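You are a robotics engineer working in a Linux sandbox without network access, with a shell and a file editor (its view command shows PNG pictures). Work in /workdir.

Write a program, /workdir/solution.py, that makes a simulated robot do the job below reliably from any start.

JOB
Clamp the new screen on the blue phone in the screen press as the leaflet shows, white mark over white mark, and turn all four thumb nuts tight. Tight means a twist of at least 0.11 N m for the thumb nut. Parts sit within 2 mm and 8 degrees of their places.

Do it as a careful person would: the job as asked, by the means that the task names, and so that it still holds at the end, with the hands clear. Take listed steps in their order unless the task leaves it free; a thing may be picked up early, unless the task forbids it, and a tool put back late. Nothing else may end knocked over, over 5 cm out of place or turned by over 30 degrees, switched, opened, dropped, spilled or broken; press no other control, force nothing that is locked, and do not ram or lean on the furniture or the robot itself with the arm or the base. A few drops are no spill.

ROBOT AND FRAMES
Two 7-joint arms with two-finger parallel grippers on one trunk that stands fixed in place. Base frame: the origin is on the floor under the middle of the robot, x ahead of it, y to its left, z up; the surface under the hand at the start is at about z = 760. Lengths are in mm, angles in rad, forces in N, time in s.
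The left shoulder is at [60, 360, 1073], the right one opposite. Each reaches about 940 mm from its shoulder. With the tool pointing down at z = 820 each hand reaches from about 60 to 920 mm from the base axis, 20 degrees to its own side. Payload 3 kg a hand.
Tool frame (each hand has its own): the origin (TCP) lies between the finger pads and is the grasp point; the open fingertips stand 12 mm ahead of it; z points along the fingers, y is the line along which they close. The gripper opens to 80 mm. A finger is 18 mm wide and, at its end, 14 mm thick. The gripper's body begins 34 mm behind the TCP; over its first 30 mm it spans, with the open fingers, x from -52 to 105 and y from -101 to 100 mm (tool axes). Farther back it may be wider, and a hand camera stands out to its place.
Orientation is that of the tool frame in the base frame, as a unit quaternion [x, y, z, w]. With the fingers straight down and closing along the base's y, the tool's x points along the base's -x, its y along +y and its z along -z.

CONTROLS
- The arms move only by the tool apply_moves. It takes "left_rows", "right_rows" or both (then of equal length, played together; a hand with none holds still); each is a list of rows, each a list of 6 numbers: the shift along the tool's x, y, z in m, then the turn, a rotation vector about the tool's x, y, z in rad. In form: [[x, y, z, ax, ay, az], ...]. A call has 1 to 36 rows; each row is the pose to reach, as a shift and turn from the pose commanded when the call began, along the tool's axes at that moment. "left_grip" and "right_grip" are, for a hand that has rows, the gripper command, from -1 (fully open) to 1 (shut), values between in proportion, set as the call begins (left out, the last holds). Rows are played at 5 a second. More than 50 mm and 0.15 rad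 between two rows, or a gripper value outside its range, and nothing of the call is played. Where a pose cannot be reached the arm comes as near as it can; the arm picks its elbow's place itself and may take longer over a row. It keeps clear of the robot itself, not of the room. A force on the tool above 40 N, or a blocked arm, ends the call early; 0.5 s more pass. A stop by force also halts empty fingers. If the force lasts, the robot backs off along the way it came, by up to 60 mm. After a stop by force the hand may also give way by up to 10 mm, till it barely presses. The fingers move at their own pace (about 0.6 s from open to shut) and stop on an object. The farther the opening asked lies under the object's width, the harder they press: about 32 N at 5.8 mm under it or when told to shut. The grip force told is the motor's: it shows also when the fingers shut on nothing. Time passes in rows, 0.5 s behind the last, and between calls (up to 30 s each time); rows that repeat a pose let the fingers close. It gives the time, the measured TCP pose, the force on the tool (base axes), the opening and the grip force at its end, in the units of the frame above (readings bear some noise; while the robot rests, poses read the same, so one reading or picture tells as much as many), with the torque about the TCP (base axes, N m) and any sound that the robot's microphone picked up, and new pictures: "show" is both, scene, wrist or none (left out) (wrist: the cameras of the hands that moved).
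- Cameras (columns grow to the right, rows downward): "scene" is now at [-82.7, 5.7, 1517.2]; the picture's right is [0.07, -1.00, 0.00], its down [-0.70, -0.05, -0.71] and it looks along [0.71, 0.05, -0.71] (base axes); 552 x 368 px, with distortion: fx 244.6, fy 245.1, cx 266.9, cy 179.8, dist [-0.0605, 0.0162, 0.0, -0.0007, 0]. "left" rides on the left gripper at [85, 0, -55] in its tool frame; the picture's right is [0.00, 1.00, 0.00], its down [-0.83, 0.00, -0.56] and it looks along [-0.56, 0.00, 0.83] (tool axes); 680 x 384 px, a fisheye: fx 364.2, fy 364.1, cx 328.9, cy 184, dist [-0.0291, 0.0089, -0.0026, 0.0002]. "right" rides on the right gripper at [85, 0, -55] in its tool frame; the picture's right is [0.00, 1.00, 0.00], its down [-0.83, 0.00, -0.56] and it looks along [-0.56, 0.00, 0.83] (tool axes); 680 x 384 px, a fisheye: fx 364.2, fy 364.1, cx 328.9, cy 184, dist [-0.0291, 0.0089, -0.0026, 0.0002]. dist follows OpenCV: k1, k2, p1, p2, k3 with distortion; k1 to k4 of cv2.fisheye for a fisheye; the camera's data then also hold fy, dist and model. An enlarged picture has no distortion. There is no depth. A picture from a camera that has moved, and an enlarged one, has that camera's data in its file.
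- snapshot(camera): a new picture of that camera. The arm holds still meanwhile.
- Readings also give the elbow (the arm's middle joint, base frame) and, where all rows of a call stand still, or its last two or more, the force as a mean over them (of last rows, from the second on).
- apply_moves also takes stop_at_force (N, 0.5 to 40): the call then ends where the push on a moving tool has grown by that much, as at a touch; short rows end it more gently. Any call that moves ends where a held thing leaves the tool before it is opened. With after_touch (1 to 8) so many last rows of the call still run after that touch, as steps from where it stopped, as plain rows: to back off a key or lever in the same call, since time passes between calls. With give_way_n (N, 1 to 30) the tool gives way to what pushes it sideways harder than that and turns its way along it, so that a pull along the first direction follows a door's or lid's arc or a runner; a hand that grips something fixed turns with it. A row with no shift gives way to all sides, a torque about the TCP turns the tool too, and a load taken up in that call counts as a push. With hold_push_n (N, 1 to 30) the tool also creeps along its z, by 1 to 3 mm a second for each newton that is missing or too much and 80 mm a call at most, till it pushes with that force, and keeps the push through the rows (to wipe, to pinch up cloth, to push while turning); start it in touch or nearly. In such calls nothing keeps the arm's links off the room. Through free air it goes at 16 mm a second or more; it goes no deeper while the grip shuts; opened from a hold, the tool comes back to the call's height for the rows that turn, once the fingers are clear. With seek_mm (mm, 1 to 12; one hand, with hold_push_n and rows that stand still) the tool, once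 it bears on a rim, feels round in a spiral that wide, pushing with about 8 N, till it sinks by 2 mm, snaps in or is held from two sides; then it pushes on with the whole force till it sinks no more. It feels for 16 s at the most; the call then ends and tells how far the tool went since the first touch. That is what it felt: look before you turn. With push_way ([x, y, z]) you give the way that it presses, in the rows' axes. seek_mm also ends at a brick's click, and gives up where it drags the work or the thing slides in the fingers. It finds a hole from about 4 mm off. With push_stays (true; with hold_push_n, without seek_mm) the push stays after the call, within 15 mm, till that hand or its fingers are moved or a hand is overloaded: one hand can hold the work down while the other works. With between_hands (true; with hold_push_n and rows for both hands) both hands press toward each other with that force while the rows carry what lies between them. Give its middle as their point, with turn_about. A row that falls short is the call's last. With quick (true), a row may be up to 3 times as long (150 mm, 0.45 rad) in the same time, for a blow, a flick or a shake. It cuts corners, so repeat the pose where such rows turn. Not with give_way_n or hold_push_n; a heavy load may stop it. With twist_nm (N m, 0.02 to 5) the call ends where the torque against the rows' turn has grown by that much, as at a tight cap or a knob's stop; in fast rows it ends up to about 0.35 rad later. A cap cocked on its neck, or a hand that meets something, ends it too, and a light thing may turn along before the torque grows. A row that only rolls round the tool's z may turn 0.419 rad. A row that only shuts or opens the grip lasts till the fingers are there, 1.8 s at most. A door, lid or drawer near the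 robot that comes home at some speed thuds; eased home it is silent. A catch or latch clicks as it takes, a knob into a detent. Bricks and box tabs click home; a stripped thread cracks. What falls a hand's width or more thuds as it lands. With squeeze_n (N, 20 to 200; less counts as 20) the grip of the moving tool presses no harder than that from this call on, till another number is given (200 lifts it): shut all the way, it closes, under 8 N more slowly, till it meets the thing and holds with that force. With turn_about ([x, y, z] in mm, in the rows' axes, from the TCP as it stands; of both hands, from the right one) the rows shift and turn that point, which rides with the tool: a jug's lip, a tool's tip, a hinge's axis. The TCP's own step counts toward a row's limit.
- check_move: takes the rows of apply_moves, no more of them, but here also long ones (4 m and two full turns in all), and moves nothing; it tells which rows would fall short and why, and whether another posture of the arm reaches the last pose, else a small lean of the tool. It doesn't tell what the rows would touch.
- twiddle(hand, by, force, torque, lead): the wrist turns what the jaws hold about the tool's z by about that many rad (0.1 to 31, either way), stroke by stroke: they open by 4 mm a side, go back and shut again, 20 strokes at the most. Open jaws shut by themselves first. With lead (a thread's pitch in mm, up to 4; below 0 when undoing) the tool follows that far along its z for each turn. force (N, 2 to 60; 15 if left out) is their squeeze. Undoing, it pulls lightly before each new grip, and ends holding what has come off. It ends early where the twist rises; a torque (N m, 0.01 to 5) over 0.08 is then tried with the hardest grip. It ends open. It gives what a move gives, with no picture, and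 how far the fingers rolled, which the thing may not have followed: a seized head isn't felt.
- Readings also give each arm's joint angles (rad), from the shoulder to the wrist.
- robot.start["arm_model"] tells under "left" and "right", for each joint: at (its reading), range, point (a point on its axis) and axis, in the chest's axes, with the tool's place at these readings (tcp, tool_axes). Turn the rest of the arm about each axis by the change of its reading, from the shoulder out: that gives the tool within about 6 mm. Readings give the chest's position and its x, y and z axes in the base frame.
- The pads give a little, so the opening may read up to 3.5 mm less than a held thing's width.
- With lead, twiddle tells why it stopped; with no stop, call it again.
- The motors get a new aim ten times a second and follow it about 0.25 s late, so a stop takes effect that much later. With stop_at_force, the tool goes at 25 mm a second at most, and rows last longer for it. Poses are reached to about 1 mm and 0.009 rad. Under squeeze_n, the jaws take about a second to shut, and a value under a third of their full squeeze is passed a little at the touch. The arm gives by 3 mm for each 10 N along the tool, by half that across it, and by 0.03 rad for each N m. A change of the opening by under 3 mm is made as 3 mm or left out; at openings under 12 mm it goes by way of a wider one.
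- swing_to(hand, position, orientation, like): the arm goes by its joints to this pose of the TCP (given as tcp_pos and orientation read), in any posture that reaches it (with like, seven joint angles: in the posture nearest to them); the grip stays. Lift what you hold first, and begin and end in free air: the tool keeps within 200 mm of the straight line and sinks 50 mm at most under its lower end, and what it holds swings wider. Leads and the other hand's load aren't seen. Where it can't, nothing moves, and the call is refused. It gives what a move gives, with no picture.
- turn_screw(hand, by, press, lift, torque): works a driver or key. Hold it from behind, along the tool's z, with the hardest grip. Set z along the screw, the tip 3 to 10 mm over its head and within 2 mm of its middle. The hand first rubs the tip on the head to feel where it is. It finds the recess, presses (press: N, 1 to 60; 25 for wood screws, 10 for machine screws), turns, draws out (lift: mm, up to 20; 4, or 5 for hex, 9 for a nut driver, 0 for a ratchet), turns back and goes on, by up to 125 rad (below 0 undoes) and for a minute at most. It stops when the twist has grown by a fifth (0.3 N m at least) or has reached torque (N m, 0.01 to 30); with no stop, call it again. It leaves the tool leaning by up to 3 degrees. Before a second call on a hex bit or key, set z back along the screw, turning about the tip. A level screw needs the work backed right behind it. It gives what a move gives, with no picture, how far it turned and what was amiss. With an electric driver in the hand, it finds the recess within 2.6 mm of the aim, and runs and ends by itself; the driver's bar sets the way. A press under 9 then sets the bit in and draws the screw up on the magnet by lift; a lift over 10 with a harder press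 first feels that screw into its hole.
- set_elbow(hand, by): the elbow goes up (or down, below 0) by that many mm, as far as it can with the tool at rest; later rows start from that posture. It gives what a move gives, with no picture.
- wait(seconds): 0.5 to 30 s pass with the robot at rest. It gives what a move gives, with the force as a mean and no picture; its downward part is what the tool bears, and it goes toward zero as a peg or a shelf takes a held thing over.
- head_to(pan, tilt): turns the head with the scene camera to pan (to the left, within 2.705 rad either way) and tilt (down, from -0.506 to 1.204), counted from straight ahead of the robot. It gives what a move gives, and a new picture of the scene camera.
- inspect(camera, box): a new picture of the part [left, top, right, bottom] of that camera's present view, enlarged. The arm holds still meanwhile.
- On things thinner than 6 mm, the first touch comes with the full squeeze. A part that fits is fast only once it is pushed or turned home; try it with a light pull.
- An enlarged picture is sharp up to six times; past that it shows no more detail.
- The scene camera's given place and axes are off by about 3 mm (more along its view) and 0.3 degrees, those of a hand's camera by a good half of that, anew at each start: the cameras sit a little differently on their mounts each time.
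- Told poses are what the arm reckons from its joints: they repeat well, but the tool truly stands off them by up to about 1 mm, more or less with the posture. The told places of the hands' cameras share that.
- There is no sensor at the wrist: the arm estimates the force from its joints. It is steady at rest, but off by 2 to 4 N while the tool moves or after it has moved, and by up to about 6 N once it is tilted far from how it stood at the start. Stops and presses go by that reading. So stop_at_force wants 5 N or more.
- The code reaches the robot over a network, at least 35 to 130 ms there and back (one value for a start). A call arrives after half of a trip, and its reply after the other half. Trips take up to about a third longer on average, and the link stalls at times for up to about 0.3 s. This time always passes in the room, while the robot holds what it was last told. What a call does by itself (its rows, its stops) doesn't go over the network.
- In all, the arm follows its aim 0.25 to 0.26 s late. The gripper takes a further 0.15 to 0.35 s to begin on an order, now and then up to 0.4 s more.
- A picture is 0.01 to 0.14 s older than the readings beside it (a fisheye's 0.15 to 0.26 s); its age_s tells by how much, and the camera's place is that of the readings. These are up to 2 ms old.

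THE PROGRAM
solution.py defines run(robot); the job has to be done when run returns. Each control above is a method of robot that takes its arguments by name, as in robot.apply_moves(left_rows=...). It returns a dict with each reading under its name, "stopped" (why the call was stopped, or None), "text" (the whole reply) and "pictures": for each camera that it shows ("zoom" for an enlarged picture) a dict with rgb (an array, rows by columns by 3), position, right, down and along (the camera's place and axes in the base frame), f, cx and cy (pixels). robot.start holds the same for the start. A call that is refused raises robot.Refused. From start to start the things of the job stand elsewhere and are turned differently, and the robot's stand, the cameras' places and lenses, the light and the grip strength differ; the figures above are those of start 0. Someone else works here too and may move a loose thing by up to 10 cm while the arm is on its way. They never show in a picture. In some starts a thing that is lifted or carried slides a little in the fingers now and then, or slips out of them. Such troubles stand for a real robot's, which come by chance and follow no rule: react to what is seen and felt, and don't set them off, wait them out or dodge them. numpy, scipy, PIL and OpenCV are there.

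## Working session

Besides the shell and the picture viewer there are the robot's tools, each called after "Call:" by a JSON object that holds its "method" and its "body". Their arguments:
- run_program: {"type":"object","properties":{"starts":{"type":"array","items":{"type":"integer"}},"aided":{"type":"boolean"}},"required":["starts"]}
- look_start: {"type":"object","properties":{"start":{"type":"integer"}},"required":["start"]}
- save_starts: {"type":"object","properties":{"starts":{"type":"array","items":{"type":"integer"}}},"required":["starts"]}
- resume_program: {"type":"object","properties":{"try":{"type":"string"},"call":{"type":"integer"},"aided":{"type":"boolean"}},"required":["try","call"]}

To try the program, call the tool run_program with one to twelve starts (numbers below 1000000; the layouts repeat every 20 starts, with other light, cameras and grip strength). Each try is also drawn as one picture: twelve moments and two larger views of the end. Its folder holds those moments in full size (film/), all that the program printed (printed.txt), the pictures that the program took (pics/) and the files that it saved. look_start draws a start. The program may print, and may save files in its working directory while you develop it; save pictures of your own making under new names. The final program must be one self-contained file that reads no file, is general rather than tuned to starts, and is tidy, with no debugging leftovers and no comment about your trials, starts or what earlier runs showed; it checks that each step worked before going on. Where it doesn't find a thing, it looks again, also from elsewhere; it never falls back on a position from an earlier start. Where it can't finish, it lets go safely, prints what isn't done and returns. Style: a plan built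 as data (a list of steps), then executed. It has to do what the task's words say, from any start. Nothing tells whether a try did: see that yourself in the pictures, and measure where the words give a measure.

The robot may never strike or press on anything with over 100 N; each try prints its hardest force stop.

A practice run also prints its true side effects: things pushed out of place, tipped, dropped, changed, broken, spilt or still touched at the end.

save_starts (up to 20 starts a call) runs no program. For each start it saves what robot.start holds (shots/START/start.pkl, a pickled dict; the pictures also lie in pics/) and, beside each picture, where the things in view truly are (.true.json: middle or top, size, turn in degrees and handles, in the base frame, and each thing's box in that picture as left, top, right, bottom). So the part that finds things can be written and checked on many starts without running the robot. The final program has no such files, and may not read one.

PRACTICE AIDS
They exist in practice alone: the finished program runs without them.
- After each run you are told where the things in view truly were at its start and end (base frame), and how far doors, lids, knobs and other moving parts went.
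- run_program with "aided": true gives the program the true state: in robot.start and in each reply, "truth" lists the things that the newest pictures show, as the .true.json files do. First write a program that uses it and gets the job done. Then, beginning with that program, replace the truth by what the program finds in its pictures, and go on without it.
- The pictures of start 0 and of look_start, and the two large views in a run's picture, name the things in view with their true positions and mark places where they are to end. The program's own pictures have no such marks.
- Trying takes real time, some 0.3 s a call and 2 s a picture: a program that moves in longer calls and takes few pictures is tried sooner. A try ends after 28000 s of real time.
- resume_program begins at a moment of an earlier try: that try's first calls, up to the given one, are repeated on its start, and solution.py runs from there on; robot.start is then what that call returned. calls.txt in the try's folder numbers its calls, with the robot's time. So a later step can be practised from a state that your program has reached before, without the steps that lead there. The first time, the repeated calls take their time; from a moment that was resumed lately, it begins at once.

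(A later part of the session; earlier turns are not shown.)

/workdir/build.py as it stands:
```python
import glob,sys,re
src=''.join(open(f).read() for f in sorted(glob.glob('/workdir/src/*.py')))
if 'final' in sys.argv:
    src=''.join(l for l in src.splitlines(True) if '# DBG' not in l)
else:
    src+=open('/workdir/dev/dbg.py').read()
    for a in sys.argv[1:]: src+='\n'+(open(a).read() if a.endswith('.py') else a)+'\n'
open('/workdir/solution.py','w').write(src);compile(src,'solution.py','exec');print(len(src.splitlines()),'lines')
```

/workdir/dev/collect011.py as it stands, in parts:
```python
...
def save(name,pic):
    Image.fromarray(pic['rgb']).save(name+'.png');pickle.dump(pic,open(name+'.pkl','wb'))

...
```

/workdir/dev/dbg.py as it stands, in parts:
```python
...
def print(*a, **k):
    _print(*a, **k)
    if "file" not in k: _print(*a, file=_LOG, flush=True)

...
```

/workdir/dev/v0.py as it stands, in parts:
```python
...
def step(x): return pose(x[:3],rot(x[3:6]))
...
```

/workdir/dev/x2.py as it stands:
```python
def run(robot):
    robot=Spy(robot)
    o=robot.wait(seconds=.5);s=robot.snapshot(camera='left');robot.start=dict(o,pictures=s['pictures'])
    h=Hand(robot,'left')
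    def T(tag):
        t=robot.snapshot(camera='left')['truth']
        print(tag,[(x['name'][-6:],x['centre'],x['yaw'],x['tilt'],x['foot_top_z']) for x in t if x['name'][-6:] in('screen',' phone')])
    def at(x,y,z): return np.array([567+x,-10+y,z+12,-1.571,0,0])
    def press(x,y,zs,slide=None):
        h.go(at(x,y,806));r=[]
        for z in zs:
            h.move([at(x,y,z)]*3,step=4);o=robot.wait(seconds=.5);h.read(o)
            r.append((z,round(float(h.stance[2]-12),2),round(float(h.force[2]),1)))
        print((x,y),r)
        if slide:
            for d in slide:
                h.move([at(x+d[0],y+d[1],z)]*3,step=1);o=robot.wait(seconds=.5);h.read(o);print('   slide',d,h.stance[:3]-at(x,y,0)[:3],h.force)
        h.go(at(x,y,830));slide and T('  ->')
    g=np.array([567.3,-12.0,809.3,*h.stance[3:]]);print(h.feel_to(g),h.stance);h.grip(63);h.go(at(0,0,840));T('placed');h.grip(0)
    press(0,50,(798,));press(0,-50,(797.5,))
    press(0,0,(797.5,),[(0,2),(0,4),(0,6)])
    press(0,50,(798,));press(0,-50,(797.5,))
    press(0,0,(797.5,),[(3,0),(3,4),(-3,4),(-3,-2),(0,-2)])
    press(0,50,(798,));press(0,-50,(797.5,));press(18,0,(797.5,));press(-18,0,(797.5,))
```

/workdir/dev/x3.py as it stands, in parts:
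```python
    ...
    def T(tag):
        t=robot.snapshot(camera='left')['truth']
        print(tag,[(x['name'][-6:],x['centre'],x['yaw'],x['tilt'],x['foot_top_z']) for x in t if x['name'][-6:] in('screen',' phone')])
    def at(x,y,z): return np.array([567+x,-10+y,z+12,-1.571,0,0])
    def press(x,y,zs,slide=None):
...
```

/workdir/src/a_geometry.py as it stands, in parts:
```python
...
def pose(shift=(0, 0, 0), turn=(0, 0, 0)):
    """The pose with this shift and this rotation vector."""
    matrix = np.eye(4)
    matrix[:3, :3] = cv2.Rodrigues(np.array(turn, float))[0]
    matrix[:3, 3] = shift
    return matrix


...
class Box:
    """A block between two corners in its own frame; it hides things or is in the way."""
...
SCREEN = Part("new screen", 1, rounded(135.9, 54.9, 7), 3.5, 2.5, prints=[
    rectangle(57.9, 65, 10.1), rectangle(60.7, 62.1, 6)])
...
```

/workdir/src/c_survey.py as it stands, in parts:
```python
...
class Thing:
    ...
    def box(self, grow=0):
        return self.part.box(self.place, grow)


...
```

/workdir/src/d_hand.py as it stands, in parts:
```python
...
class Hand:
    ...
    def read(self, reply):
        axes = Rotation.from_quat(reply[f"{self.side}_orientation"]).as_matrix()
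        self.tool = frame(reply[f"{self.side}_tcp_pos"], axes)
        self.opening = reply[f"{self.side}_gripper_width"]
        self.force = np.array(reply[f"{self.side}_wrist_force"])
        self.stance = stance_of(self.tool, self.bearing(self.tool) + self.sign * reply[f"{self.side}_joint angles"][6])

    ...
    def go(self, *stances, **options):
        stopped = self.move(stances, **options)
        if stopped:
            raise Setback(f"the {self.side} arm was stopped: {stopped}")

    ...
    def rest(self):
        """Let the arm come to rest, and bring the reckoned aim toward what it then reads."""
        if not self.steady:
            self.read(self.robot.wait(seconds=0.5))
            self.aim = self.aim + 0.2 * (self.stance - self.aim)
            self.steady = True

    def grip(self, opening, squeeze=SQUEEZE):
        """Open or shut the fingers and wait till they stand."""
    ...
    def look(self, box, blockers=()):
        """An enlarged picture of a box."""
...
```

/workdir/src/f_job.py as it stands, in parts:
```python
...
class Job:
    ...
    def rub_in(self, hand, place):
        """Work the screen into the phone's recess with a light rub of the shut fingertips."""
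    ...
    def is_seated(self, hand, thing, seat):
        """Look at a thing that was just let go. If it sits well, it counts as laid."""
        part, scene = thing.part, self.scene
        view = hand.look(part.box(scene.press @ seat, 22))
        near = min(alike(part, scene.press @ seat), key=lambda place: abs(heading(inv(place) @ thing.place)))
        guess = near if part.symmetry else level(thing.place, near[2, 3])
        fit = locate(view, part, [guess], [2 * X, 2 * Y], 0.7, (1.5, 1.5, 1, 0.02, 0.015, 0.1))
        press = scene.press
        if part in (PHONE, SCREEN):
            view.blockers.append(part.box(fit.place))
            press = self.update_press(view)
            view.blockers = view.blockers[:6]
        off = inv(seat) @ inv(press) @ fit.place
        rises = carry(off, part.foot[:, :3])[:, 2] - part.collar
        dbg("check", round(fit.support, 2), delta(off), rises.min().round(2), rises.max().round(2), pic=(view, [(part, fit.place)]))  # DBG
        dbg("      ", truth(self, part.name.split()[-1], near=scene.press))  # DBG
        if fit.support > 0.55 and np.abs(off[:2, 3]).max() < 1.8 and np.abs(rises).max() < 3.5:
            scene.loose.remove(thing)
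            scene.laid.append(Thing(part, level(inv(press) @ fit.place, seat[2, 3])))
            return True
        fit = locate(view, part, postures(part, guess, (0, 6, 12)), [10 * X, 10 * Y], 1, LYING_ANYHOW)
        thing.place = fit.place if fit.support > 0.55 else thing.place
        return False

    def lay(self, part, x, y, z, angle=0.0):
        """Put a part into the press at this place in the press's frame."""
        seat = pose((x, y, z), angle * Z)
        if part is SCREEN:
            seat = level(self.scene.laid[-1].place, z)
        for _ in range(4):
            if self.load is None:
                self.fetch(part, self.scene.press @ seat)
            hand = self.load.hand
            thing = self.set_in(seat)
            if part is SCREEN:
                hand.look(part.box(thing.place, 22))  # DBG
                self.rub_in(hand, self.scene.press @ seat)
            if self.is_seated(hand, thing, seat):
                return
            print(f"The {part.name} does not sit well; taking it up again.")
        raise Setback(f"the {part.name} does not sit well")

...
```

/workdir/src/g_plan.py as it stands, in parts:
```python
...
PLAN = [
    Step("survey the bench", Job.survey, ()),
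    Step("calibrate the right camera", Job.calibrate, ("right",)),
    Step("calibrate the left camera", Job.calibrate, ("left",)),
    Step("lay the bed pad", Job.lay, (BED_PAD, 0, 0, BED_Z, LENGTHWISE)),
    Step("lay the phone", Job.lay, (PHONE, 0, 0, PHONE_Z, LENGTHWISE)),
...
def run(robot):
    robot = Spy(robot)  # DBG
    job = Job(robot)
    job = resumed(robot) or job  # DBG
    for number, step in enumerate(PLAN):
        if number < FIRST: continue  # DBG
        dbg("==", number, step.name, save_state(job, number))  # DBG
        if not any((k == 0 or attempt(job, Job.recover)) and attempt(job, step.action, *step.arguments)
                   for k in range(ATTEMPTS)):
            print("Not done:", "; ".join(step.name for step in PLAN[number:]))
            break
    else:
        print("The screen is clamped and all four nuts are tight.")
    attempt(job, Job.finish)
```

Call:
{"method": "resume_program", "body": {"try": "020_start22", "call": 129, "aided": true}}

```text
start 22: the program ran to its end; ended at 186 s after 22 calls; force stops 0; side effects: none; picture: runs/021_start22/film.png
truly, at the start (base frame, mm): bed pad middle [591.0, 185.0, 775.0], turned -90.0 degrees; screenless phone middle [505.0, 185.0, 771.0], turned -90.0 degrees; new screen middle [419.0, 185.0, 775.0], turned -90.0 degrees; cushion pad middle [591.0, -205.0, 775.0], turned -90.0 degrees; press plate middle [505.0, -205.0, 770.0], turned -90.0 degrees; clamp bar middle [525.0, 292.0, 771.0], turned -90.0 degrees; clamp bar middle [584.0, -331.0, 771.0], turned 57.0 degrees; thick washer middle [363.0, -53.0, 766.0], turned 112.0 degrees; thick washer middle [366.0, 15.0, 767.0], turned -110.0 degrees; thick washer middle [440.0, 302.0, 769.0], turned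 166.0 degrees; thick washer middle [441.0, -128.0, 769.0], turned 171.0 degrees; thumb nut middle [410.0, -86.0, 773.0], turned 1.0 degrees; thumb nut middle [462.0, -41.0, 773.0], turned 113.0 degrees; thumb nut middle [378.0, -173.0, 773.0], turned 147.0 degrees; thumb nut middle [500.0, -305.0, 773.0], turned 2.0 degrees; suction cup middle [750.0, 290.0, 781.0], turned 90.0 degrees
truly, at the end (base frame, mm): bed pad middle [567.0, -10.0, 784.0], turned -90.0 degrees; screenless phone middle [568.0, -9.0, 792.0], turned -90.0 degrees; new screen middle [568.0, -10.0, 797.0], turned -90.0 degrees; cushion pad middle [591.0, -205.0, 775.0], turned -90.0 degrees; press plate middle [505.0, -205.0, 770.0], turned -90.0 degrees; clamp bar middle [525.0, 292.0, 771.0], turned -90.0 degrees; clamp bar middle [584.0, -331.0, 771.0], turned 57.0 degrees; thick washer middle [363.0, -53.0, 766.0], turned 111.0 degrees; thick washer middle [366.0, 15.0, 767.0], turned -109.0 degrees; thick washer middle [440.0, 302.0, 769.0], turned 166.0 degrees; thick washer middle [441.0, -128.0, 769.0], turned 171.0 degrees; thumb nut middle [410.0, -86.0, 773.0], turned 1.0 degrees; thumb nut middle [462.0, -41.0, 773.0], turned 113.0 degrees; thumb nut middle [378.0, -173.0, 773.0], turned 147.0 degrees; thumb nut middle [500.0, -305.0, 773.0], turned 2.0 degrees; screen press middle [567.0, -10.0, 801.0], turned -90.0 degrees
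now [(' phone', [568.0, -9.0, 792.0], -90.0, 0, [787.0, 796.0]), ('screen', [568.0, -10.0, 797.0], -90.0, 1, [794.0, 800.0])]
[591.86  88.31 881.62]
[543.53  88.32 881.2 ]
[567.71  90.28 880.5 ]
[ 592.23 -106.32  880.96]
[ 544.53 -106.43  880.73]
[ 569.86 -107.79  881.07]
```

```bash
cd /workdir && python3 - <<'EOF'
from PIL import Image;import numpy as np
ims=[Image.open(f'runs/021_start22/c{n}.png').resize((500,500)) for n in range(6)]
a=np.vstack([np.hstack([np.array(i) for i in ims[k:k+3]]) for k in (0,3)])
Image.fromarray((255*(a/255)**.6).astype('uint8')).save('pics/a.png')
EOF
```

```text
(no output)
```

View /workdir/pics/a.png

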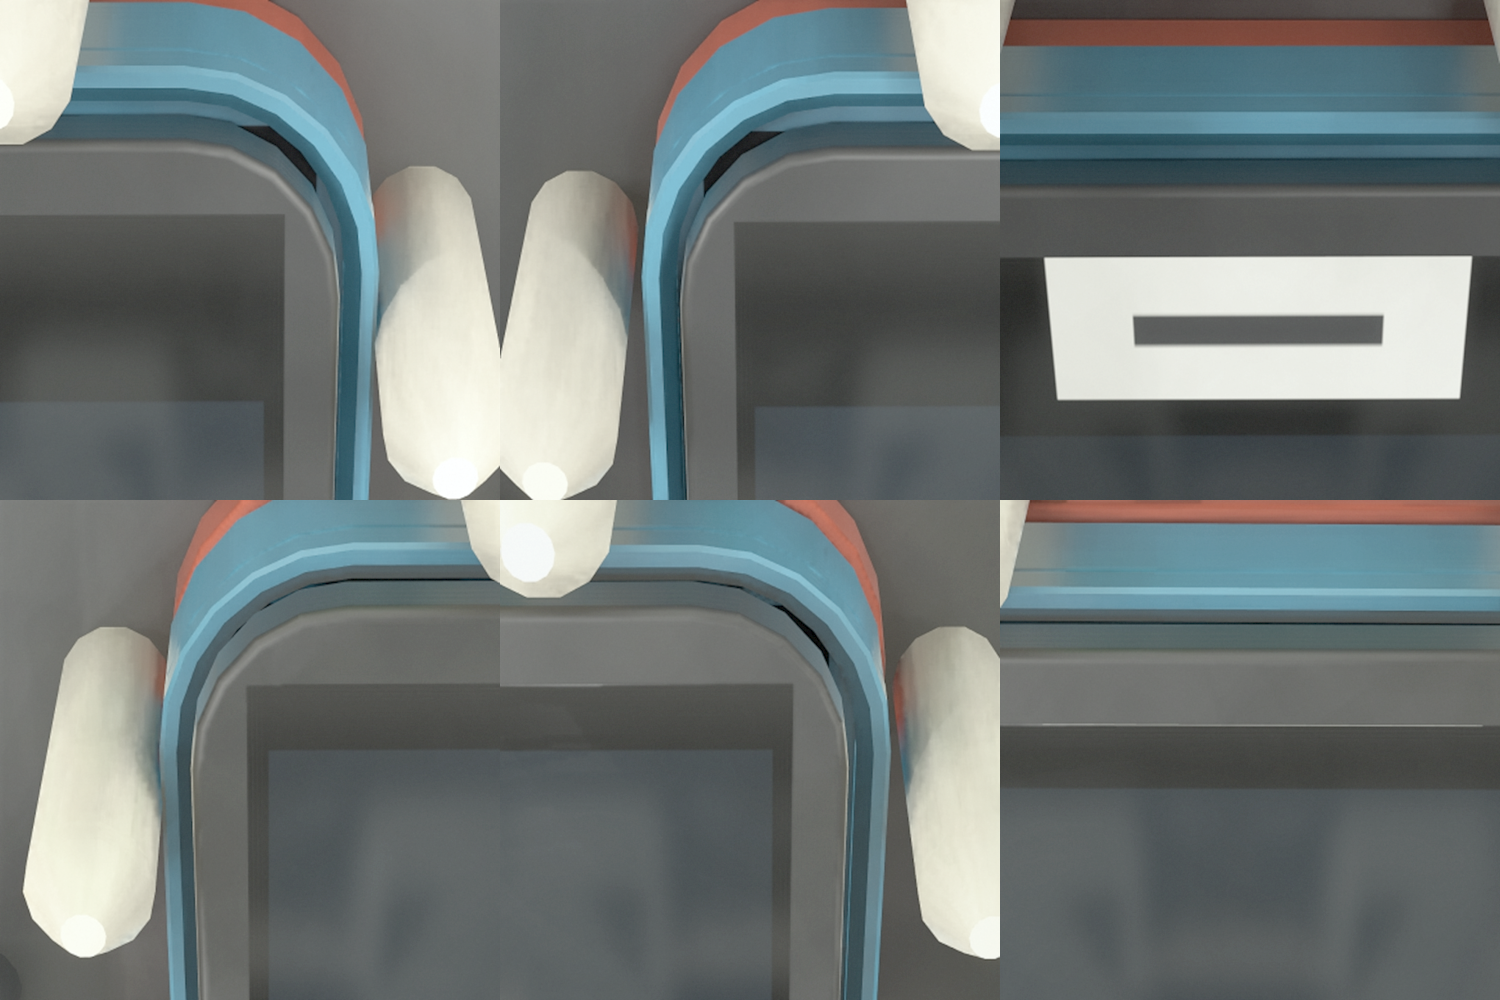

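```bash
cd /workdir && python3 - <<'EOF'
s=open('dev/x2.py').read()
s=s[:s.index("    g=np.array([567.3")]+'''    g=np.array([567.5,-10.7,811,*h.stance[3:]]);h.go(g);h.rest()
    for k in range(6):
        e=g-h.stance
        if norm(e[:2])<.25: break
        h.go(h.aim+e*[.7,.7,0,0,0,0]);h.rest()
    print(h.stance);h.grip(63);print(h.stance);h.go(at(0,0,840));T('placed');h.grip(0)
    press(0,50,(798,));press(0,-50,(797.5,))
    press(0,0,(797.5,795,792))
    press(0,50,(798,));press(0,-50,(797.5,))
    h.camera_error=np.array([0.33,-0.36,1.6,0,-.003,.001]);T('now');n=0
    for yaw,sg in((-1.571,1),(1.571,-1)):
        for x,y in ((24,64),(-24,64),(0,66)):
            a=np.array([568+x,-9+sg*(y-62),850,yaw,sg*-0.25,0]);a[1]+=0
            h.go(np.array([*h.aim[:2],870,*h.aim[3:]]),np.array([*a[:2],870,*a[3:]]),a)
            v=h.look(Box(pose((568+x,-9+sg*y,796)),(-11,-11,0),(11,11,1)));Image.fromarray(v.rgb).save(f'c{n}.png');n+=1
'''
open('dev/x3.py','w').write(s)
EOF
python3 build.py dev/x3.py
```

```text
1442 lines
```

Call:
{"method": "resume_program", "body": {"try": "017_start22", "call": 101, "aided": true}}

```text
start 22: the program ran to its end; ended at 193 s after 56 calls; force stops 0; side effects: none; picture: runs/022_start22/film.png
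truly, at the start (base frame, mm): bed pad middle [591.0, 185.0, 775.0], turned -90.0 degrees; screenless phone middle [505.0, 185.0, 771.0], turned -90.0 degrees; new screen middle [419.0, 185.0, 775.0], turned -90.0 degrees; cushion pad middle [591.0, -205.0, 775.0], turned -90.0 degrees; press plate middle [505.0, -205.0, 770.0], turned -90.0 degrees; clamp bar middle [525.0, 292.0, 771.0], turned -90.0 degrees; clamp bar middle [584.0, -331.0, 771.0], turned 57.0 degrees; thick washer middle [363.0, -53.0, 766.0], turned 112.0 degrees; thick washer middle [366.0, 15.0, 767.0], turned -110.0 degrees; thick washer middle [440.0, 302.0, 769.0], turned 166.0 degrees; thick washer middle [441.0, -128.0, 769.0], turned 171.0 degrees; thumb nut middle [410.0, -86.0, 773.0], turned 1.0 degrees; thumb nut middle [462.0, -41.0, 773.0], turned 113.0 degrees; thumb nut middle [378.0, -173.0, 773.0], turned 147.0 degrees; thumb nut middle [500.0, -305.0, 773.0], turned 2.0 degrees; suction cup middle [750.0, 290.0, 781.0], turned 90.0 degrees
truly, at the end (base frame, mm): bed pad middle [568.0, -10.0, 784.0], turned -90.0 degrees; screenless phone middle [568.0, -10.0, 792.0], turned -90.0 degrees; new screen middle [568.0, -12.0, 797.0], turned -90.0 degrees; cushion pad middle [591.0, -205.0, 775.0], turned -90.0 degrees; press plate middle [505.0, -205.0, 770.0], turned -90.0 degrees; clamp bar middle [525.0, 292.0, 771.0], turned -90.0 degrees; clamp bar middle [584.0, -331.0, 771.0], turned 57.0 degrees; thick washer middle [362.0, -53.0, 766.0], turned 111.0 degrees; thick washer middle [366.0, 15.0, 767.0], turned -109.0 degrees; thick washer middle [440.0, 302.0, 769.0], turned 166.0 degrees; thick washer middle [441.0, -128.0, 769.0], turned 171.0 degrees; thumb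 nut middle [410.0, -86.0, 773.0], turned 0.0 degrees; thumb nut middle [462.0, -41.0, 773.0], turned 113.0 degrees; thumb nut middle [378.0, -173.0, 773.0], turned 147.0 degrees; thumb nut middle [500.0, -305.0, 773.0], turned 2.0 degrees; screen press middle [567.0, -10.0, 801.0], turned -90.0 degrees
[567.7  -10.7  810.6   -1.58   0.     0.03]
[567.7  -10.8  810.6   -1.58   0.     0.03]
placed [(' phone', [567.0, -10.0, 792.0], -90.0, 0, [787.0, 796.0]), ('screen', [567.0, -10.0, 797.0], -90.0, 1, [794.0, 800.0])]
(0, 50) [(798, 798.7, 4.8)]
(0, -50) [(797.5, 799.6, 4.7)]
(0, 0) [(797.5, 799.1, 3.4), (795, 799.0, 7.4), (792, 798.7, 14.7)]
(0, 50) [(798, 798.7, 1.9)]
(0, -50) [(797.5, 799.6, 4.7)]
now [(' phone', [568.0, -10.0, 792.0], -90.0, 0, [787.0, 796.0]), ('screen', [568.0, -12.0, 797.0], -90.0, 1, [794.0, 800.0])]
```

```bash
cd /workdir && python3 - <<'EOF'
def sub(f,a,b,n=1):
    s=open(f).read(); assert s.count(a)>=1,(f,a); open(f,'w').write(s.replace(a,b,n))
sub('src/f_job.py','''            if part is SCREEN:
                hand.look(part.box(thing.place, 22))  # DBG
                self.rub_in(hand, self.scene.press @ seat)
''','')
sub('src/f_job.py','np.abs(rises).max() < 3.5','np.abs(rises).max() < 5')
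sub('src/g_plan.py','''            print("Not done:", "; ".join(step.name for step in PLAN[number:]))''','''            print(f"Not done: {step.name}, and the {len(PLAN) - number - 1} steps after it.")''')
EOF
python3 build.py "ATTEMPTS=2"
```

```text
1406 lines
```

Call:
{"method": "run_program", "body": {"starts": [22,27], "aided": true}}

```text
start 22: the program ran to its end; ended at 1229 s after 553 calls; force stops 0; side effects: none; picture: runs/023_start22/film.png
truly, at the start (base frame, mm): bed pad middle [591.0, 185.0, 775.0], turned -90.0 degrees; screenless phone middle [505.0, 185.0, 771.0], turned -90.0 degrees; new screen middle [419.0, 185.0, 775.0], turned -90.0 degrees; cushion pad middle [591.0, -205.0, 775.0], turned -90.0 degrees; press plate middle [505.0, -205.0, 770.0], turned -90.0 degrees; clamp bar middle [525.0, 292.0, 771.0], turned -90.0 degrees; clamp bar middle [584.0, -331.0, 771.0], turned 57.0 degrees; thick washer middle [363.0, -53.0, 766.0], turned 112.0 degrees; thick washer middle [366.0, 15.0, 767.0], turned -110.0 degrees; thick washer middle [440.0, 302.0, 769.0], turned 166.0 degrees; thick washer middle [441.0, -128.0, 769.0], turned 171.0 degrees; thumb nut middle [410.0, -86.0, 773.0], turned 1.0 degrees; thumb nut middle [462.0, -41.0, 773.0], turned 113.0 degrees; thumb nut middle [378.0, -173.0, 773.0], turned 147.0 degrees; thumb nut middle [500.0, -305.0, 773.0], turned 2.0 degrees; suction cup middle [750.0, 290.0, 781.0], turned 90.0 degrees
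truly, at the end (base frame, mm): bed pad middle [566.0, -10.0, 784.0], turned -90.0 degrees; screenless phone middle [566.0, -10.0, 791.0], turned -90.0 degrees; new screen middle [567.0, -9.0, 797.0], turned -91.0 degrees; cushion pad middle [567.0, -10.0, 801.0], turned -90.0 degrees; press plate middle [567.0, -10.0, 807.0], turned -90.0 degrees; clamp bar middle [567.0, 30.0, 820.0], turned -91.0 degrees; clamp bar middle [567.0, -50.0, 816.0], turned 90.0 degrees; thick washer middle [610.0, -51.0, 823.0], turned 130.0 degrees; thick washer middle [523.0, -51.0, 824.0], turned 84.0 degrees; thick washer middle [610.0, 30.0, 823.0], turned 119.0 degrees; thick washer middle [525.0, 30.0, 834.0], turned 162.0 degrees; thumb nut middle [610.0, 30.0, 834.0], turned -72.0 degrees; thumb nut middle [523.0, -50.0, 834.0], turned -23.0 degrees; thumb nut middle [609.0, -50.0, 833.0], turned 92.0 degrees; thumb nut middle [407.0, -250.0, 773.0], turned 30.0 degrees; picture frame strut middle [575.0, -676.0, 798.0], turned to 0.0 degrees (shut -88.0, open 0.0)
truly, parts that move: picture frame strut turns from -88 (shut) to 0 (open) degrees: 0 at the start, 0 to 0 on the way, 0 at the end
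Setback: the thumb nut does not go into its seat.
Setback: the thumb nut does not go into its seat.
Not done: set the near left nut on its stud, and the 13 steps after it.

start 27: the program ran to its end; ended at 1800 s after 586 calls; force stops 0; side effects: none; picture: runs/023_start27/film.png
truly, at the start (base frame, mm): bed pad middle [591.0, 335.0, 775.0], turned -90.0 degrees; screenless phone middle [505.0, 335.0, 771.0], turned -90.0 degrees; new screen middle [419.0, 335.0, 775.0], turned -90.0 degrees; cushion pad middle [591.0, -55.0, 775.0], turned -90.0 degrees; press plate middle [405.0, 75.0, 770.0], turned 132.0 degrees; clamp bar middle [525.0, 442.0, 771.0], turned -90.0 degrees; clamp bar middle [604.0, -186.0, 771.0], turned 63.0 degrees; thick washer middle [446.0, -31.0, 769.0], turned -26.0 degrees; thick washer middle [413.0, 213.0, 769.0], turned -96.0 degrees; thick washer middle [396.0, -52.0, 769.0], turned 61.0 degrees; thick washer middle [359.0, 263.0, 763.0], turned 120.0 degrees; thumb nut middle [509.0, 482.0, 768.0], turned -107.0 degrees; thumb nut middle [432.0, 450.0, 773.0], turned 68.0 degrees; thumb nut middle [364.0, 215.0, 770.0], turned 131.0 degrees; thumb nut middle [416.0, -129.0, 773.0], turned -72.0 degrees; screen press middle [567.0, 140.0, 801.0], turned -90.0 degrees
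truly, at the end (base frame, mm): bed pad middle [566.0, 141.0, 784.0], turned -90.0 degrees; screenless phone middle [566.0, 141.0, 791.0], turned -90.0 degrees; new screen middle [566.0, 141.0, 795.0], turned -90.0 degrees; cushion pad middle [567.0, 140.0, 799.0], turned -90.0 degrees; press plate middle [566.0, 140.0, 806.0], turned 90.0 degrees; clamp bar middle [567.0, 100.0, 814.0], turned -91.0 degrees; clamp bar middle [566.0, 180.0, 815.0], turned 90.0 degrees; thick washer middle [609.0, 100.0, 822.0], turned -19.0 degrees; thick washer middle [609.0, 180.0, 823.0], turned -95.0 degrees; thick washer middle [524.0, 101.0, 823.0], turned 59.0 degrees; thick washer middle [524.0, 180.0, 823.0], turned -102.0 degrees; thumb nut middle [523.0, 100.0, 833.0], turned -105.0 degrees; thumb nut middle [609.0, 180.0, 833.0], turned 60.0 degrees; thumb nut middle [523.0, 180.0, 833.0], turned 171.0 degrees; thumb nut middle [609.0, 100.0, 832.0], turned 129.0 degrees; picture frame strut middle [575.0, -526.0, 798.0], turned to 0.0 degrees (shut -88.0, open 0.0)
truly, parts that move: picture frame strut turns from -88 (shut) to 0 (open) degrees: 0 at the start, 0 to 0 on the way, 0 at the end
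The screen is clamped and all four nuts are tight.
```

```bash
cd /workdir; sed -n '/== 5/,/== 14/p' runs/023_start27/log.txt | grep -v "^look\|^grip\|^grasp" | cut -c1-210; sed -n '/== 14/,$p' runs/023_start27/log.txt | grep -v "^look\|^grip\|^grasp\|TRUE\|press" | cut -c1-170
```

```text
== 5 lay the screen, mark over mark call 82 clock 109.8 
  load 0.85 [ 0.35 -0.25 -0.26] [-0.3  0.2 -0.1] | 0.86 [ 0.34 -0.25 -0.28] [-0.3  0.2 -0.1] #14
  press 0.85 [567.11 140.67 765.57] h 0.1 t 0.1 #15
  hover [-0.27 -0.45 -0.16] [2.01 5.41 4.89] 
  down 0.0 [-0.06  0.19  0.81] [ 0.4 -2.4  4. ] 
  press 0.82 [567.23 139.95 765.64] h 0.1 t 0.0 #16
check 0.65 [0.24 0.71 1.27] [ 0.1 -0.8 -0.6] 0.3 2.24 #17
       TRUE phone [567.0, 141.0, 792.0] -90.0 0 [787.0, 796.0]; screen [567.0, 141.0, 797.0] -90.0 0 [796.0, 799.0]; press [567.0, 140.0, 801.0] -90.0 0 [766.0, 836.0] 
== 6 lay the cushion pad call 107 clock 137.8 
  load 0.95 [-0.92  0.28  0.67] [-1.   0.1 -0. ] | 0.95 [-0.25  0.28  0.62] [-1.1  0.2 -0. ] #20
  press 0.85 [567.11 140.57 765.92] h 0.1 t 0.1 #21
  hover [-0.54 -1.04 -0.94] [  0.51  -0.21 -16.68] 
  down 2.3 [0.5  0.32 2.17] [ 0.2 -1.  -0.8] 
check 0.98 [-0.61 -0.43  2.28] [ -0.2   0.1 179.8] 2.1 2.46 #22
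       TRUE pad [567.0, 140.0, 784.0] -90.0 0 [782.0, 787.0]; pad [567.0, 140.0, 802.0] -90.0 0 [799.0, 804.0] 
== 7 lay the press plate call 132 clock 165.3 
  load 0.94 [-0.19  0.05  0.02] [-0.5  0.3 -0.1] | 0.94 [-0.2   0.06  0.02] [-0.6  0.3 -0.1] #25
  press 0.89 [567.09 140.59 765.63] h 0.1 t 0.1 #26
  hover [-0.05 -0.27 -0.5 ] [-0.11 -3.15 -8.42] 
  down 0.0 [-0.37 -0.27  1.98] [-1.  -0.1  4.3] 
check 0.98 [-0.64  0.28  2.15] [ -0.3   0.5 179.9] 1.78 2.53 #27
       TRUE plate [567.0, 140.0, 808.0] 90.0 0 [804.0, 812.0] 
== 8 lay the right bar call 157 clock 193.1 
  load 0.91 [0.01 0.37 0.37] [-0.1 -0.2  0.3] | 0.92 [-0.09  0.39  0.51] [-0.  -0.1  0.3] #30
  press 0.86 [567.06 140.26 766.01] h 0.0 t 0.3 #31
  hover [-0.33 -0.7  -0.27] [-6.1   1.29 -0.82] 
  down 0.0 [ 0.03 -0.33  1.69] [ 0.7 -0.8  4. ] 
check 0.81 [ 0.61 -0.07  0.67] [ 0.1 -0.3 -0.2] 0.34 1.0 #32
       TRUE bar [567.0, 100.0, 817.0] -90.0 1 [811.0, 822.0] 
== 9 lay the left bar call 181 clock 221.5 
  load 0.8 [-0.04  0.18 -0.09] [ 0.2 -0.1 -0. ] | 0.82 [-0.    0.18  0.17] [ 0.2 -0.3 -0. ] #35
  press 0.87 [566.48 140.93 766.27] h 0.0 t 0.3 #36
  hover [-0.8   0.27  0.4 ] [ 0.72 -0.43 -3.26] 
  down 0.0 [-0.09 -0.02  1.47] [0.1 0.1 2.7] 
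check 0.79 [0.23 0.08 0.03] [0.2 0.2 0. ] -0.16 0.22 #37
       TRUE bar [567.0, 100.0, 817.0] -90.0 1 [811.0, 822.0]; bar [567.0, 180.0, 817.0] 90.0 1 [812.0, 823.0] 
== 10 lay the far left washer call 206 clock 251.6 
  load 0.78 [2.1  0.36 0.18] [ 1.3 -0.7 -0.5] | 0.9 [-0.25  0.4   1.86] [1.1 0.5 0. ] #40
  press 0.85 [566.71 140.4  765.93] h 0.1 t 0.1 #41
  hover [ 0.21 -0.74 -1.88] [ -0.42 -17.75  -9.39] 
  down 0.0 [0.1  0.12 1.27] [-0.3 -0.7  2.7] 
check 0.92 [0.34 0.37 1.87] [-0.  -0.7 -0.1] 1.76 1.99 #42
       TRUE washer [610.0, 181.0, 825.0] -96.0 0 [822.0, 828.0] 
== 11 lay the near right washer call 231 clock 281.9 
  load 0.88 [0.5  0.15 0.68] [-2.  -0.8  1.1] | 0.89 [0.17 0.15 0.93] [-2.  -0.7 -0.1] #45
  press 0.89 [566.57 139.96 765.99] h -0.0 t 0.0 #46
  hover [-0.55 -0.88 -0.64] [-0.31 34.43 14.53] 
  down 0.0 [ 0.01 -0.16  0.4 ] [-0.9 -0.3  1.3] 
check 0.89 [-0.31  0.06  0.51] [ 0.2 -0.9  1.3] 0.36 0.66 #47
       TRUE washer [610.0, 181.0, 826.0] -96.0 1 [823.0, 829.0]; washer [524.0, 100.0, 823.0] 62.0 1 [820.0, 827.0] 
== 12 lay the far right washer call 255 clock 308.6 
  load 0.89 [-0.73  0.3   0.25] [-0.2  0.5 -0.1] | 0.86 [-1.38  0.28  0.73] [-0.1  1.2  0. ] #50
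  press 0.84 [566.57 139.98 766.05] h 0.0 t 0.1 #51
  hover [ 0.5  -0.36 -0.16] [  2.17   3.47 -10.  ] 
  down 0.0 [0.52 0.09 1.05] [-1.6 -3.   2.1] 
check 0.92 [-0.04  0.07  1.13] [ 0.3 -0.6 -0. ] 1.02 1.23 #52
       TRUE washer [610.0, 100.0, 824.0] -22.0 1 [821.0, 827.0]; washer [610.0, 181.0, 825.0] -96.0 1 [822.0, 828.0]; washer [525.0, 100.0, 824.0] 62.0 1 [821.0, 827.0] 
== 13 lay the near left washer call 279 clock 335.3 
  load 0.97 [ 0.02 -0.03 -0.22] [0.1 0.3 0. ] | 0.97 [ 0.43 -0.01 -0.52] [ 0.1 -0.  -0. ] #55
  press 0.84 [565.68 140.68 766.24] h 0.1 t 0.1 #56
  hover [-1.19  0.64  0.48] [-0.35  0.26 -5.73] 
  down 0.0 [-0.41  0.31  1.37] [-1.1  0.2  3.3] 
check 0.87 [-0.21  0.25  1.55] [ 0.4 -0.5 -0.2] 1.45 1.65 #57
       TRUE washer [610.0, 100.0, 824.0] -22.0 1 [821.0, 827.0]; washer [610.0, 181.0, 825.0] -96.0 1 [822.0, 828.0]; washer [525.0, 100.0, 824.0] 62.0 1 [821.0, 827.0]; washer [523.0, 180.0, 825.0] 118.0 1 [82
== 14 set the far left nut on its stud call 304 clock 369.4 
== 14 set the far left nut on its stud call 304 clock 369.4 
  load 1.0 [-0.08  0.47 -0.34] [ 0.1  0.4 -0.1] | 1.0 [ 0.04  0.4  -0.43] [ 0.   0.3 -0.1] #60
  hover [ 1.05 -0.65  0.8 ] [-2.08 -1.69 -7.75] 
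  down 0.3 [0.08 0.17 0.25] [-1.2 -1.1  0.5] 
check 1.0 [0.15 0.25 0.4 ] [ 0.3 -0.2 -0.1] 0.32 0.48 #62
== 15 run the far left nut down call 329 clock 400.7 
nut 0.99 [43.91 38.71 64.04] [-0.8 -0.6 -0.1] #63
twiddle 19.1 0.06 10.821 9 None [609.9  179.9  847.6   -2.17   0.01   0.01] 476.3 
twiddle 8.3 0.06 8.308 6 None [609.7  180.   847.4   -4.17   0.01   0.  ] 516.7 
nut 1.0 [43.18 39.03 62.63] [-0.4 -0.2 23.8] #64
nut 0.99 [43.74 39.06 61.81] [-0.7 -0.2 22.4] #65
twiddle 5.1 0.06 5.079 5 None [609.5  179.9  846.6   -2.71   0.01   0.  ] 560.3 
nut 0.99 [42.71 39.14 61.24] [0.2 0.5 4.4] #66
== 16 set the near right nut on its stud call 353 clock 562.4 
  load 0.99 [-0.06 -0.17  0.35] [0.2 0.6 0.2] | 0.99 [ 0.02 -0.13  0.41] [0.3 0.5 0.2] #69
  hover [ 0.25  0.05 -0.41] [ 0.51 -6.03 -9.41] 
  down 0.0 [-0.07  0.04  0.6 ] [-1.4 -3.7  2.3] 
check 1.0 [-0.25 -0.33 -0.32] [-0.1 -0.  -2.8] -0.34 -0.31 #71
== 17 run the near right nut down call 377 clock 590.7 
nut 1.0 [-42.99 -40.05  64.93] [-0.3 -0.3 -3.4] #72
twiddle 24.7 0.06 19.373 7 None [523.5  100.2  846.6   -4.48   0.01  -0.01] 665.6 
twiddle 5.3 0.06 5.323 5 None [523.3  100.   846.4   -3.5    0.01  -0.01] 703.1 
nut 0.98 [-43.37 -40.31  62.08] [0.1 0.2 1. ] #73
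nut 0.98 [-43.57 -39.67  61.73] [-0.1 -0.2  0.8] #74
twiddle 4.6 0.06 4.608 4 None [523.8   99.8  845.7   -2.25   0.01   0.01] 744.3 
nut 0.98 [-42.96 -39.46  61.27] [ 0.5 -0.6  8.4] #75
== 18 set the far right nut on its stud call 400 clock 746.4 
  load 0.99 [0.44 0.1  0.18] [-0.6 -0.1  1.9] | 0.99 [0.48 0.15 0.22] [-0.5 -0.1  2. ] #78
  hover [-0.36  0.19 -0.25] [2.6  7.76 1.85] 
  down 0.1 [ 0.09 -0.    0.07] [-1.4 -1.6  2.1] 
check 0.98 [-0.2  -0.3  -0.43] [0.  0.1 7.3] -0.44 -0.42 #80
== 19 run the far right nut down call 424 clock 773.3 
nut 1.0 [ 42.89 -40.23  65.67] [-0.6 -0.7  8. ] #81
twiddle 29.4 0.06 7.261 10 None [609.8   99.2  850.1   -1.75   0.01   0.01] 848.2 
twiddle 22.1 0.06 7.784 12 None [610.1  100.1  850.    -2.17   0.01   0.01] 925.5 
twiddle 14.3 0.06 14.329 6 None [609.6  100.5  849.3   -3.94   0.01   0.01] 979.1 
nut 0.97 [ 43.05 -41.21  61.24] [-0.3 -0.2 36. ] #82
== 20 set the near left nut on its stud call 437 clock 981.2 
  load 0.99 [ 0.33 -0.43 -0.44] [-0.  -0.4  2. ] | 0.99 [ 0.24 -0.43 -0.46] [-0.  -0.4  2. ] #85
  hover [0.8  0.12 0.6 ] [-0.08  0.04  6.72] 
  down 0.0 [-0.18 -0.3   0.61] [-1.4 -0.8 -0.1] 
check 1.0 [-0.63  0.29  0.07] [0.1 0.4 5. ] -0.02 0.16 #87
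== 21 run the near left nut down call 461 clock 1007.9 
nut 0.99 [-43.64  40.12  64.87] [-0.2 -0.3  5. ] #88
twiddle 24.3 0.06 10.856 10 None [523.7  180.1  848.8   -2.21   0.01   0.01] 1088.0 
twiddle 13.5 0.06 6.231 10 None [523.7  180.   848.2   -2.13   0.02  -0.  ] 1153.5 
twiddle 7.2 0.06 7.226 5 None [522.6  179.8  847.2   -3.06   0.01  -0.  ] 1192.7 
nut 0.95 [-44.84  40.23  60.81] [ 0.1  0.1 27.1] #89
== 22 turn the far left nut to 0.06 N m call 474 clock 1194.8 
nut 0.97 [41.94 40.21 60.87] [-0.7 -0.3  3.9] #90
twiddle 18.8 0.06 7.261 10 None [609.5  180.1  845.4   -1.75  -0.    -0.01] 1273.2 
twiddle 11.6 0.06 1.065 4 the twist at the wrist rose to the torque asked for [609.5  180.2  845.    -2.89  -0.    -0.01] 1297.9 
== 23 turn the near right nut to 0.06 N m call 484 clock 1298.9 
nut 0.95 [-43.66 -39.94  60.1 ] [-0.4 -0.4  8.7] #91
twiddle 18.8 0.06 4.782 10 the twist at the wrist rose to the torque asked for [523.6  100.2  844.5    0.71   0.    -0.  ] 1372.1 
== 24 turn the far right nut to 0.06 N m call 493 clock 1373.1 
nut 0.99 [ 41.97 -39.47  60.98] [-0.5 -0.7  7.2] #92
twiddle 18.8 0.06 6.632 10 None [609.5   99.9  845.8   -1.13   0.     0.  ] 1448.8 
twiddle 12.2 0.06 5.009 7 the twist at the wrist rose to the torque asked for [609.4  100.1  845.7   -2.11   0.01  -0.  ] 1498.6 
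== 25 turn the near left nut to 0.06 N m call 503 clock 1499.6 
nut 0.97 [-43.06  39.23  60.14] [-0.6 -0.7 -3. ] #93
twiddle 18.8 0.06 0.506 2 the twist at the wrist rose to the torque asked for [523.8  178.1  844.6   -1.49  -0.     0.  ] 1523.2 
== 26 turn the far left nut to 0.16 N m call 512 clock 1524.2 
nut 0.98 [41.98 39.96 60.12] [-0.5 -0.3  3.3] #94
twiddle 18.8 0.16 5.864 4 the twist at the wrist rose to the torque asked for [609.5  180.2  845.3   -2.51   0.01  -0.01] 1562.5 
== 27 turn the near right nut to 0.16 N m call 521 clock 1563.5 
nut 0.96 [-44.9  -39.21  61.27] [ 0.1  0.3 15.3] #95
twiddle 18.8 0.16 5.568 6 the twist at the wrist rose to the torque asked for [523.2  100.2  846.    -3.92   0.     0.  ] 1614.0 
== 28 turn the far right nut to 0.16 N m call 530 clock 1614.9 
nut 1.0 [ 41.82 -39.58  59.04] [-0.6 -0.7  8.1] #96
twiddle 18.8 0.16 0.401 2 the twist at the wrist rose to the torque asked for [609.7   99.7  844.7   -1.32   0.     0.  ] 1640.9 
== 29 turn the near left nut to 0.16 N m call 540 clock 1641.8 
nut 0.99 [-44.33  40.94  61.96] [ 0.2  0.1 14.1] #97
twiddle 18.8 0.16 10.036 6 the twist at the wrist rose to the torque asked for [523.3  180.2  845.    -1.4   -0.     0.01] 1699.0 
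== 30 turn the far left nut to 0.16 N m call 549 clock 1700.0 
nut 1.0 [41.73 40.84 60.06] [-0.1  0.1  1. ] #98
twiddle 18.8 0.16 0.035 2 the twist at the wrist rose to the torque asked for [609.4  180.   845.4   -0.92  -0.    -0.  ] 1720.1 
== 31 turn the near right nut to 0.16 N m call 558 clock 1721.1 
nut 0.99 [-44.73 -39.14  60.32] [ 0.2  0.2 18. ] #99
twiddle 18.8 0.16 1.117 3 the twist at the wrist rose to the torque asked for [523.5  100.3  845.2   -2.52   0.     0.  ] 1743.7 
== 32 turn the far right nut to 0.16 N m call 567 clock 1744.7 
nut 1.0 [ 41.8  -39.63  59.01] [-0.6 -0.7 12.7] #100
twiddle 18.8 0.16 0.524 2 the twist at the wrist rose to the torque asked for [609.2  99.9 844.6  -1.3   0.    0. ] 1767.8 
== 33 turn the near left nut to 0.16 N m call 576 clock 1768.8 
nut 1.0 [-44.29  40.71  60.2 ] [ 0.  -0.   0.8] #101
twiddle 18.8 0.16 2.269 3 the twist at the wrist rose to the torque asked for [523.2  180.   844.8   -2.11   0.     0.  ] 1795.1 
The screen is clamped and all four nuts are tight.
```

```bash
cd /workdir && for s in 22 27; do ls -l --time-style=full-iso runs/023_start$s/state{00,03,06,10,14,15,16,20}.pk runs/023_start$s/log.txt runs/023_start$s/film.png | awk '{print $7,$9}'; done; grep twiddle runs/023_start27/replies.txt | cut -c1-330 | head -14; nproc
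```

```text
00:00:00.000000000 runs/023_start22/film.png
07:18:39.995732119 runs/023_start22/log.txt
06:40:03.765194907 runs/023_start22/state00.pk
06:40:56.159343924 runs/023_start22/state03.pk
06:42:32.220826448 runs/023_start22/state06.pk
06:44:51.727992153 runs/023_start22/state10.pk
06:46:39.746127095 runs/023_start22/state14.pk
06:47:04.221296596 runs/023_start22/state15.pk
06:56:10.715017592 runs/023_start22/state16.pk
07:14:52.568496615 runs/023_start22/state20.pk
00:00:00.000000000 runs/023_start27/film.png
07:32:53.225935762 runs/023_start27/log.txt
06:40:02.343207942 runs/023_start27/state00.pk
06:40:57.716711841 runs/023_start27/state03.pk
06:42:34.695065621 runs/023_start27/state06.pk
06:44:42.968368035 runs/023_start27/state10.pk
06:46:31.489834092 runs/023_start27/state14.pk
06:46:59.262603671 runs/023_start27/state15.pk
06:51:23.737659157 runs/023_start27/state16.pk
07:05:09.203440896 runs/023_start27/state20.pk
337 twiddle {'hand': 'left', 'by': np.float64(19.120166806316174), 'force': 15, 'torque': 0.06, 'lead': 1.0} 476.3 [609.9 179.9 847.6] [-2.5 -1.4  0.4] 38.6 [-0.2   0.5   0.52  2.09 -0.41  0.66 -1.58] fingers rolled: 10.821 | strokes: 9
338 twiddle {'hand': 'left', 'by': np.float64(8.299166806316174), 'force': 15, 'torque': 0.06, 'lead': 1.0} 516.7 [609.7 180.  847.4] [-0.2 -1.3  1.1] 37.8 [-0.51  0.64  0.84  2.07 -0.71  0.75 -3.38] fingers rolled: 8.308 | strokes: 6
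350 twiddle {'hand': 'left', 'by': np.float64(5.084838618161367), 'force': 15, 'torque': 0.06, 'lead': 1.0} 560.3 [609.5 179.9 846.6] [-0.8 -0.6  0.5] 39.1 [-0.29  0.53  0.6   2.09 -0.48  0.67 -2.06] fingers rolled: 5.079 | strokes: 5
385 twiddle {'hand': 'left', 'by': np.float64(24.69759748890067), 'force': 15, 'torque': 0.06, 'lead': 1.0} 665.6 [523.5 100.2 846.6] [-2.3 -2.9  1.3] 38.6 [-0.47  0.58  0.96  2.24 -0.81  0.7  -3.41] fingers rolled: 19.373 | strokes: 7
386 twiddle {'hand': 'left', 'by': np.float64(5.324597488900668), 'force': 15, 'torque': 0.06, 'lead': 1.0} 703.1 [523.3 100.  846.4] [-1.4 -1.2  1.4] 37.8 [-0.3   0.47  0.78  2.26 -0.62  0.61 -2.56] fingers rolled: 5.323 | strokes: 5
397 twiddle {'hand': 'left', 'by': np.float64(4.616739736609045), 'force': 15, 'torque': 0.06, 'lead': 1.0} 744.3 [523.8  99.8 845.7] [-1.6 -0.2  0.8] 39.5 [-0.12  0.41  0.6   2.27 -0.43  0.58 -1.44] fingers rolled: 4.608 | strokes: 4
432 twiddle {'hand': 'left', 'by': np.float64(29.367376351957226), 'force': 15, 'torque': 0.06, 'lead': 1.0} 848.2 [609.8  99.2 850.1] [ 0.5 -0.1  1.2] 39.1 [ 0.02  0.55  0.44  1.98 -0.35  0.7  -1.08] fingers rolled: 7.261 | strokes: 10
433 twiddle {'hand': 'left', 'by': np.float64(22.106376351957227), 'force': 15, 'torque': 0.06, 'lead': 1.0} 925.5 [610.1 100.1 850. ] [-0.9 -1.6  0.7] 39.5 [-0.03  0.56  0.49  1.97 -0.39  0.72 -1.47] fingers rolled: 7.784 | strokes: 12
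434 twiddle {'hand': 'left', 'by': np.float64(14.322376351957228), 'force': 15, 'torque': 0.06, 'lead': 1.0} 979.1 [609.6 100.5 849.3] [ 0.4 -1.  -1.1] 37.6 [-0.29  0.68  0.78  1.95 -0.67  0.8  -3.07] fingers rolled: 14.329 | strokes: 6
469 twiddle {'hand': 'left', 'by': np.float64(24.307246203327793), 'force': 15, 'torque': 0.06, 'lead': 1.0} 1088.0 [523.7 180.1 848.8] [-1.3 -2.4  1. ] 37.8 [-0.26  0.31  0.59  2.39 -0.36  0.52 -1.58] fingers rolled: 10.856 | strokes: 10
470 twiddle {'hand': 'left', 'by': np.float64(13.451246203327793), 'force': 15, 'torque': 0.06, 'lead': 1.0} 1153.5 [523.7 180.  848.2] [-2.7 -0.5  1.1] 37.8 [-0.18  0.3   0.52  2.4  -0.34  0.51 -1.51] fingers rolled: 6.231 | strokes: 10
471 twiddle {'hand': 'left', 'by': np.float64(7.220246203327793), 'force': 15, 'torque': 0.06, 'lead': 1.0} 1192.7 [522.6 179.8 847.2] [ 0.8 -3.2  0. ] 37.8 [-0.33  0.33  0.66  2.39 -0.44  0.52 -2.37] fingers rolled: 7.226 | strokes: 5
482 twiddle {'hand': 'left', 'by': 18.84955592153876, 'force': 15, 'torque': 0.06, 'lead': 1.0} 1273.2 [609.5 180.1 845.4] [-0.4  0.5  0.8] 39.7 [-0.13  0.48  0.44  2.11 -0.35  0.61 -1.2 ] fingers rolled: 7.261 | strokes: 10
483 twiddle {'hand': 'left', 'by': 11.58855592153876, 'force': 15, 'torque': 0.06, 'lead': 1.0} 1297.9 [609.5 180.2 845. ] [-0.8 -0.9  0.5] 38.6 [-0.33  0.54  0.64  2.1  -0.53  0.65 -2.23] fingers rolled: 1.065 | strokes: 4 | stopped: the twist at the wrist rose to the torque asked for
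2
```

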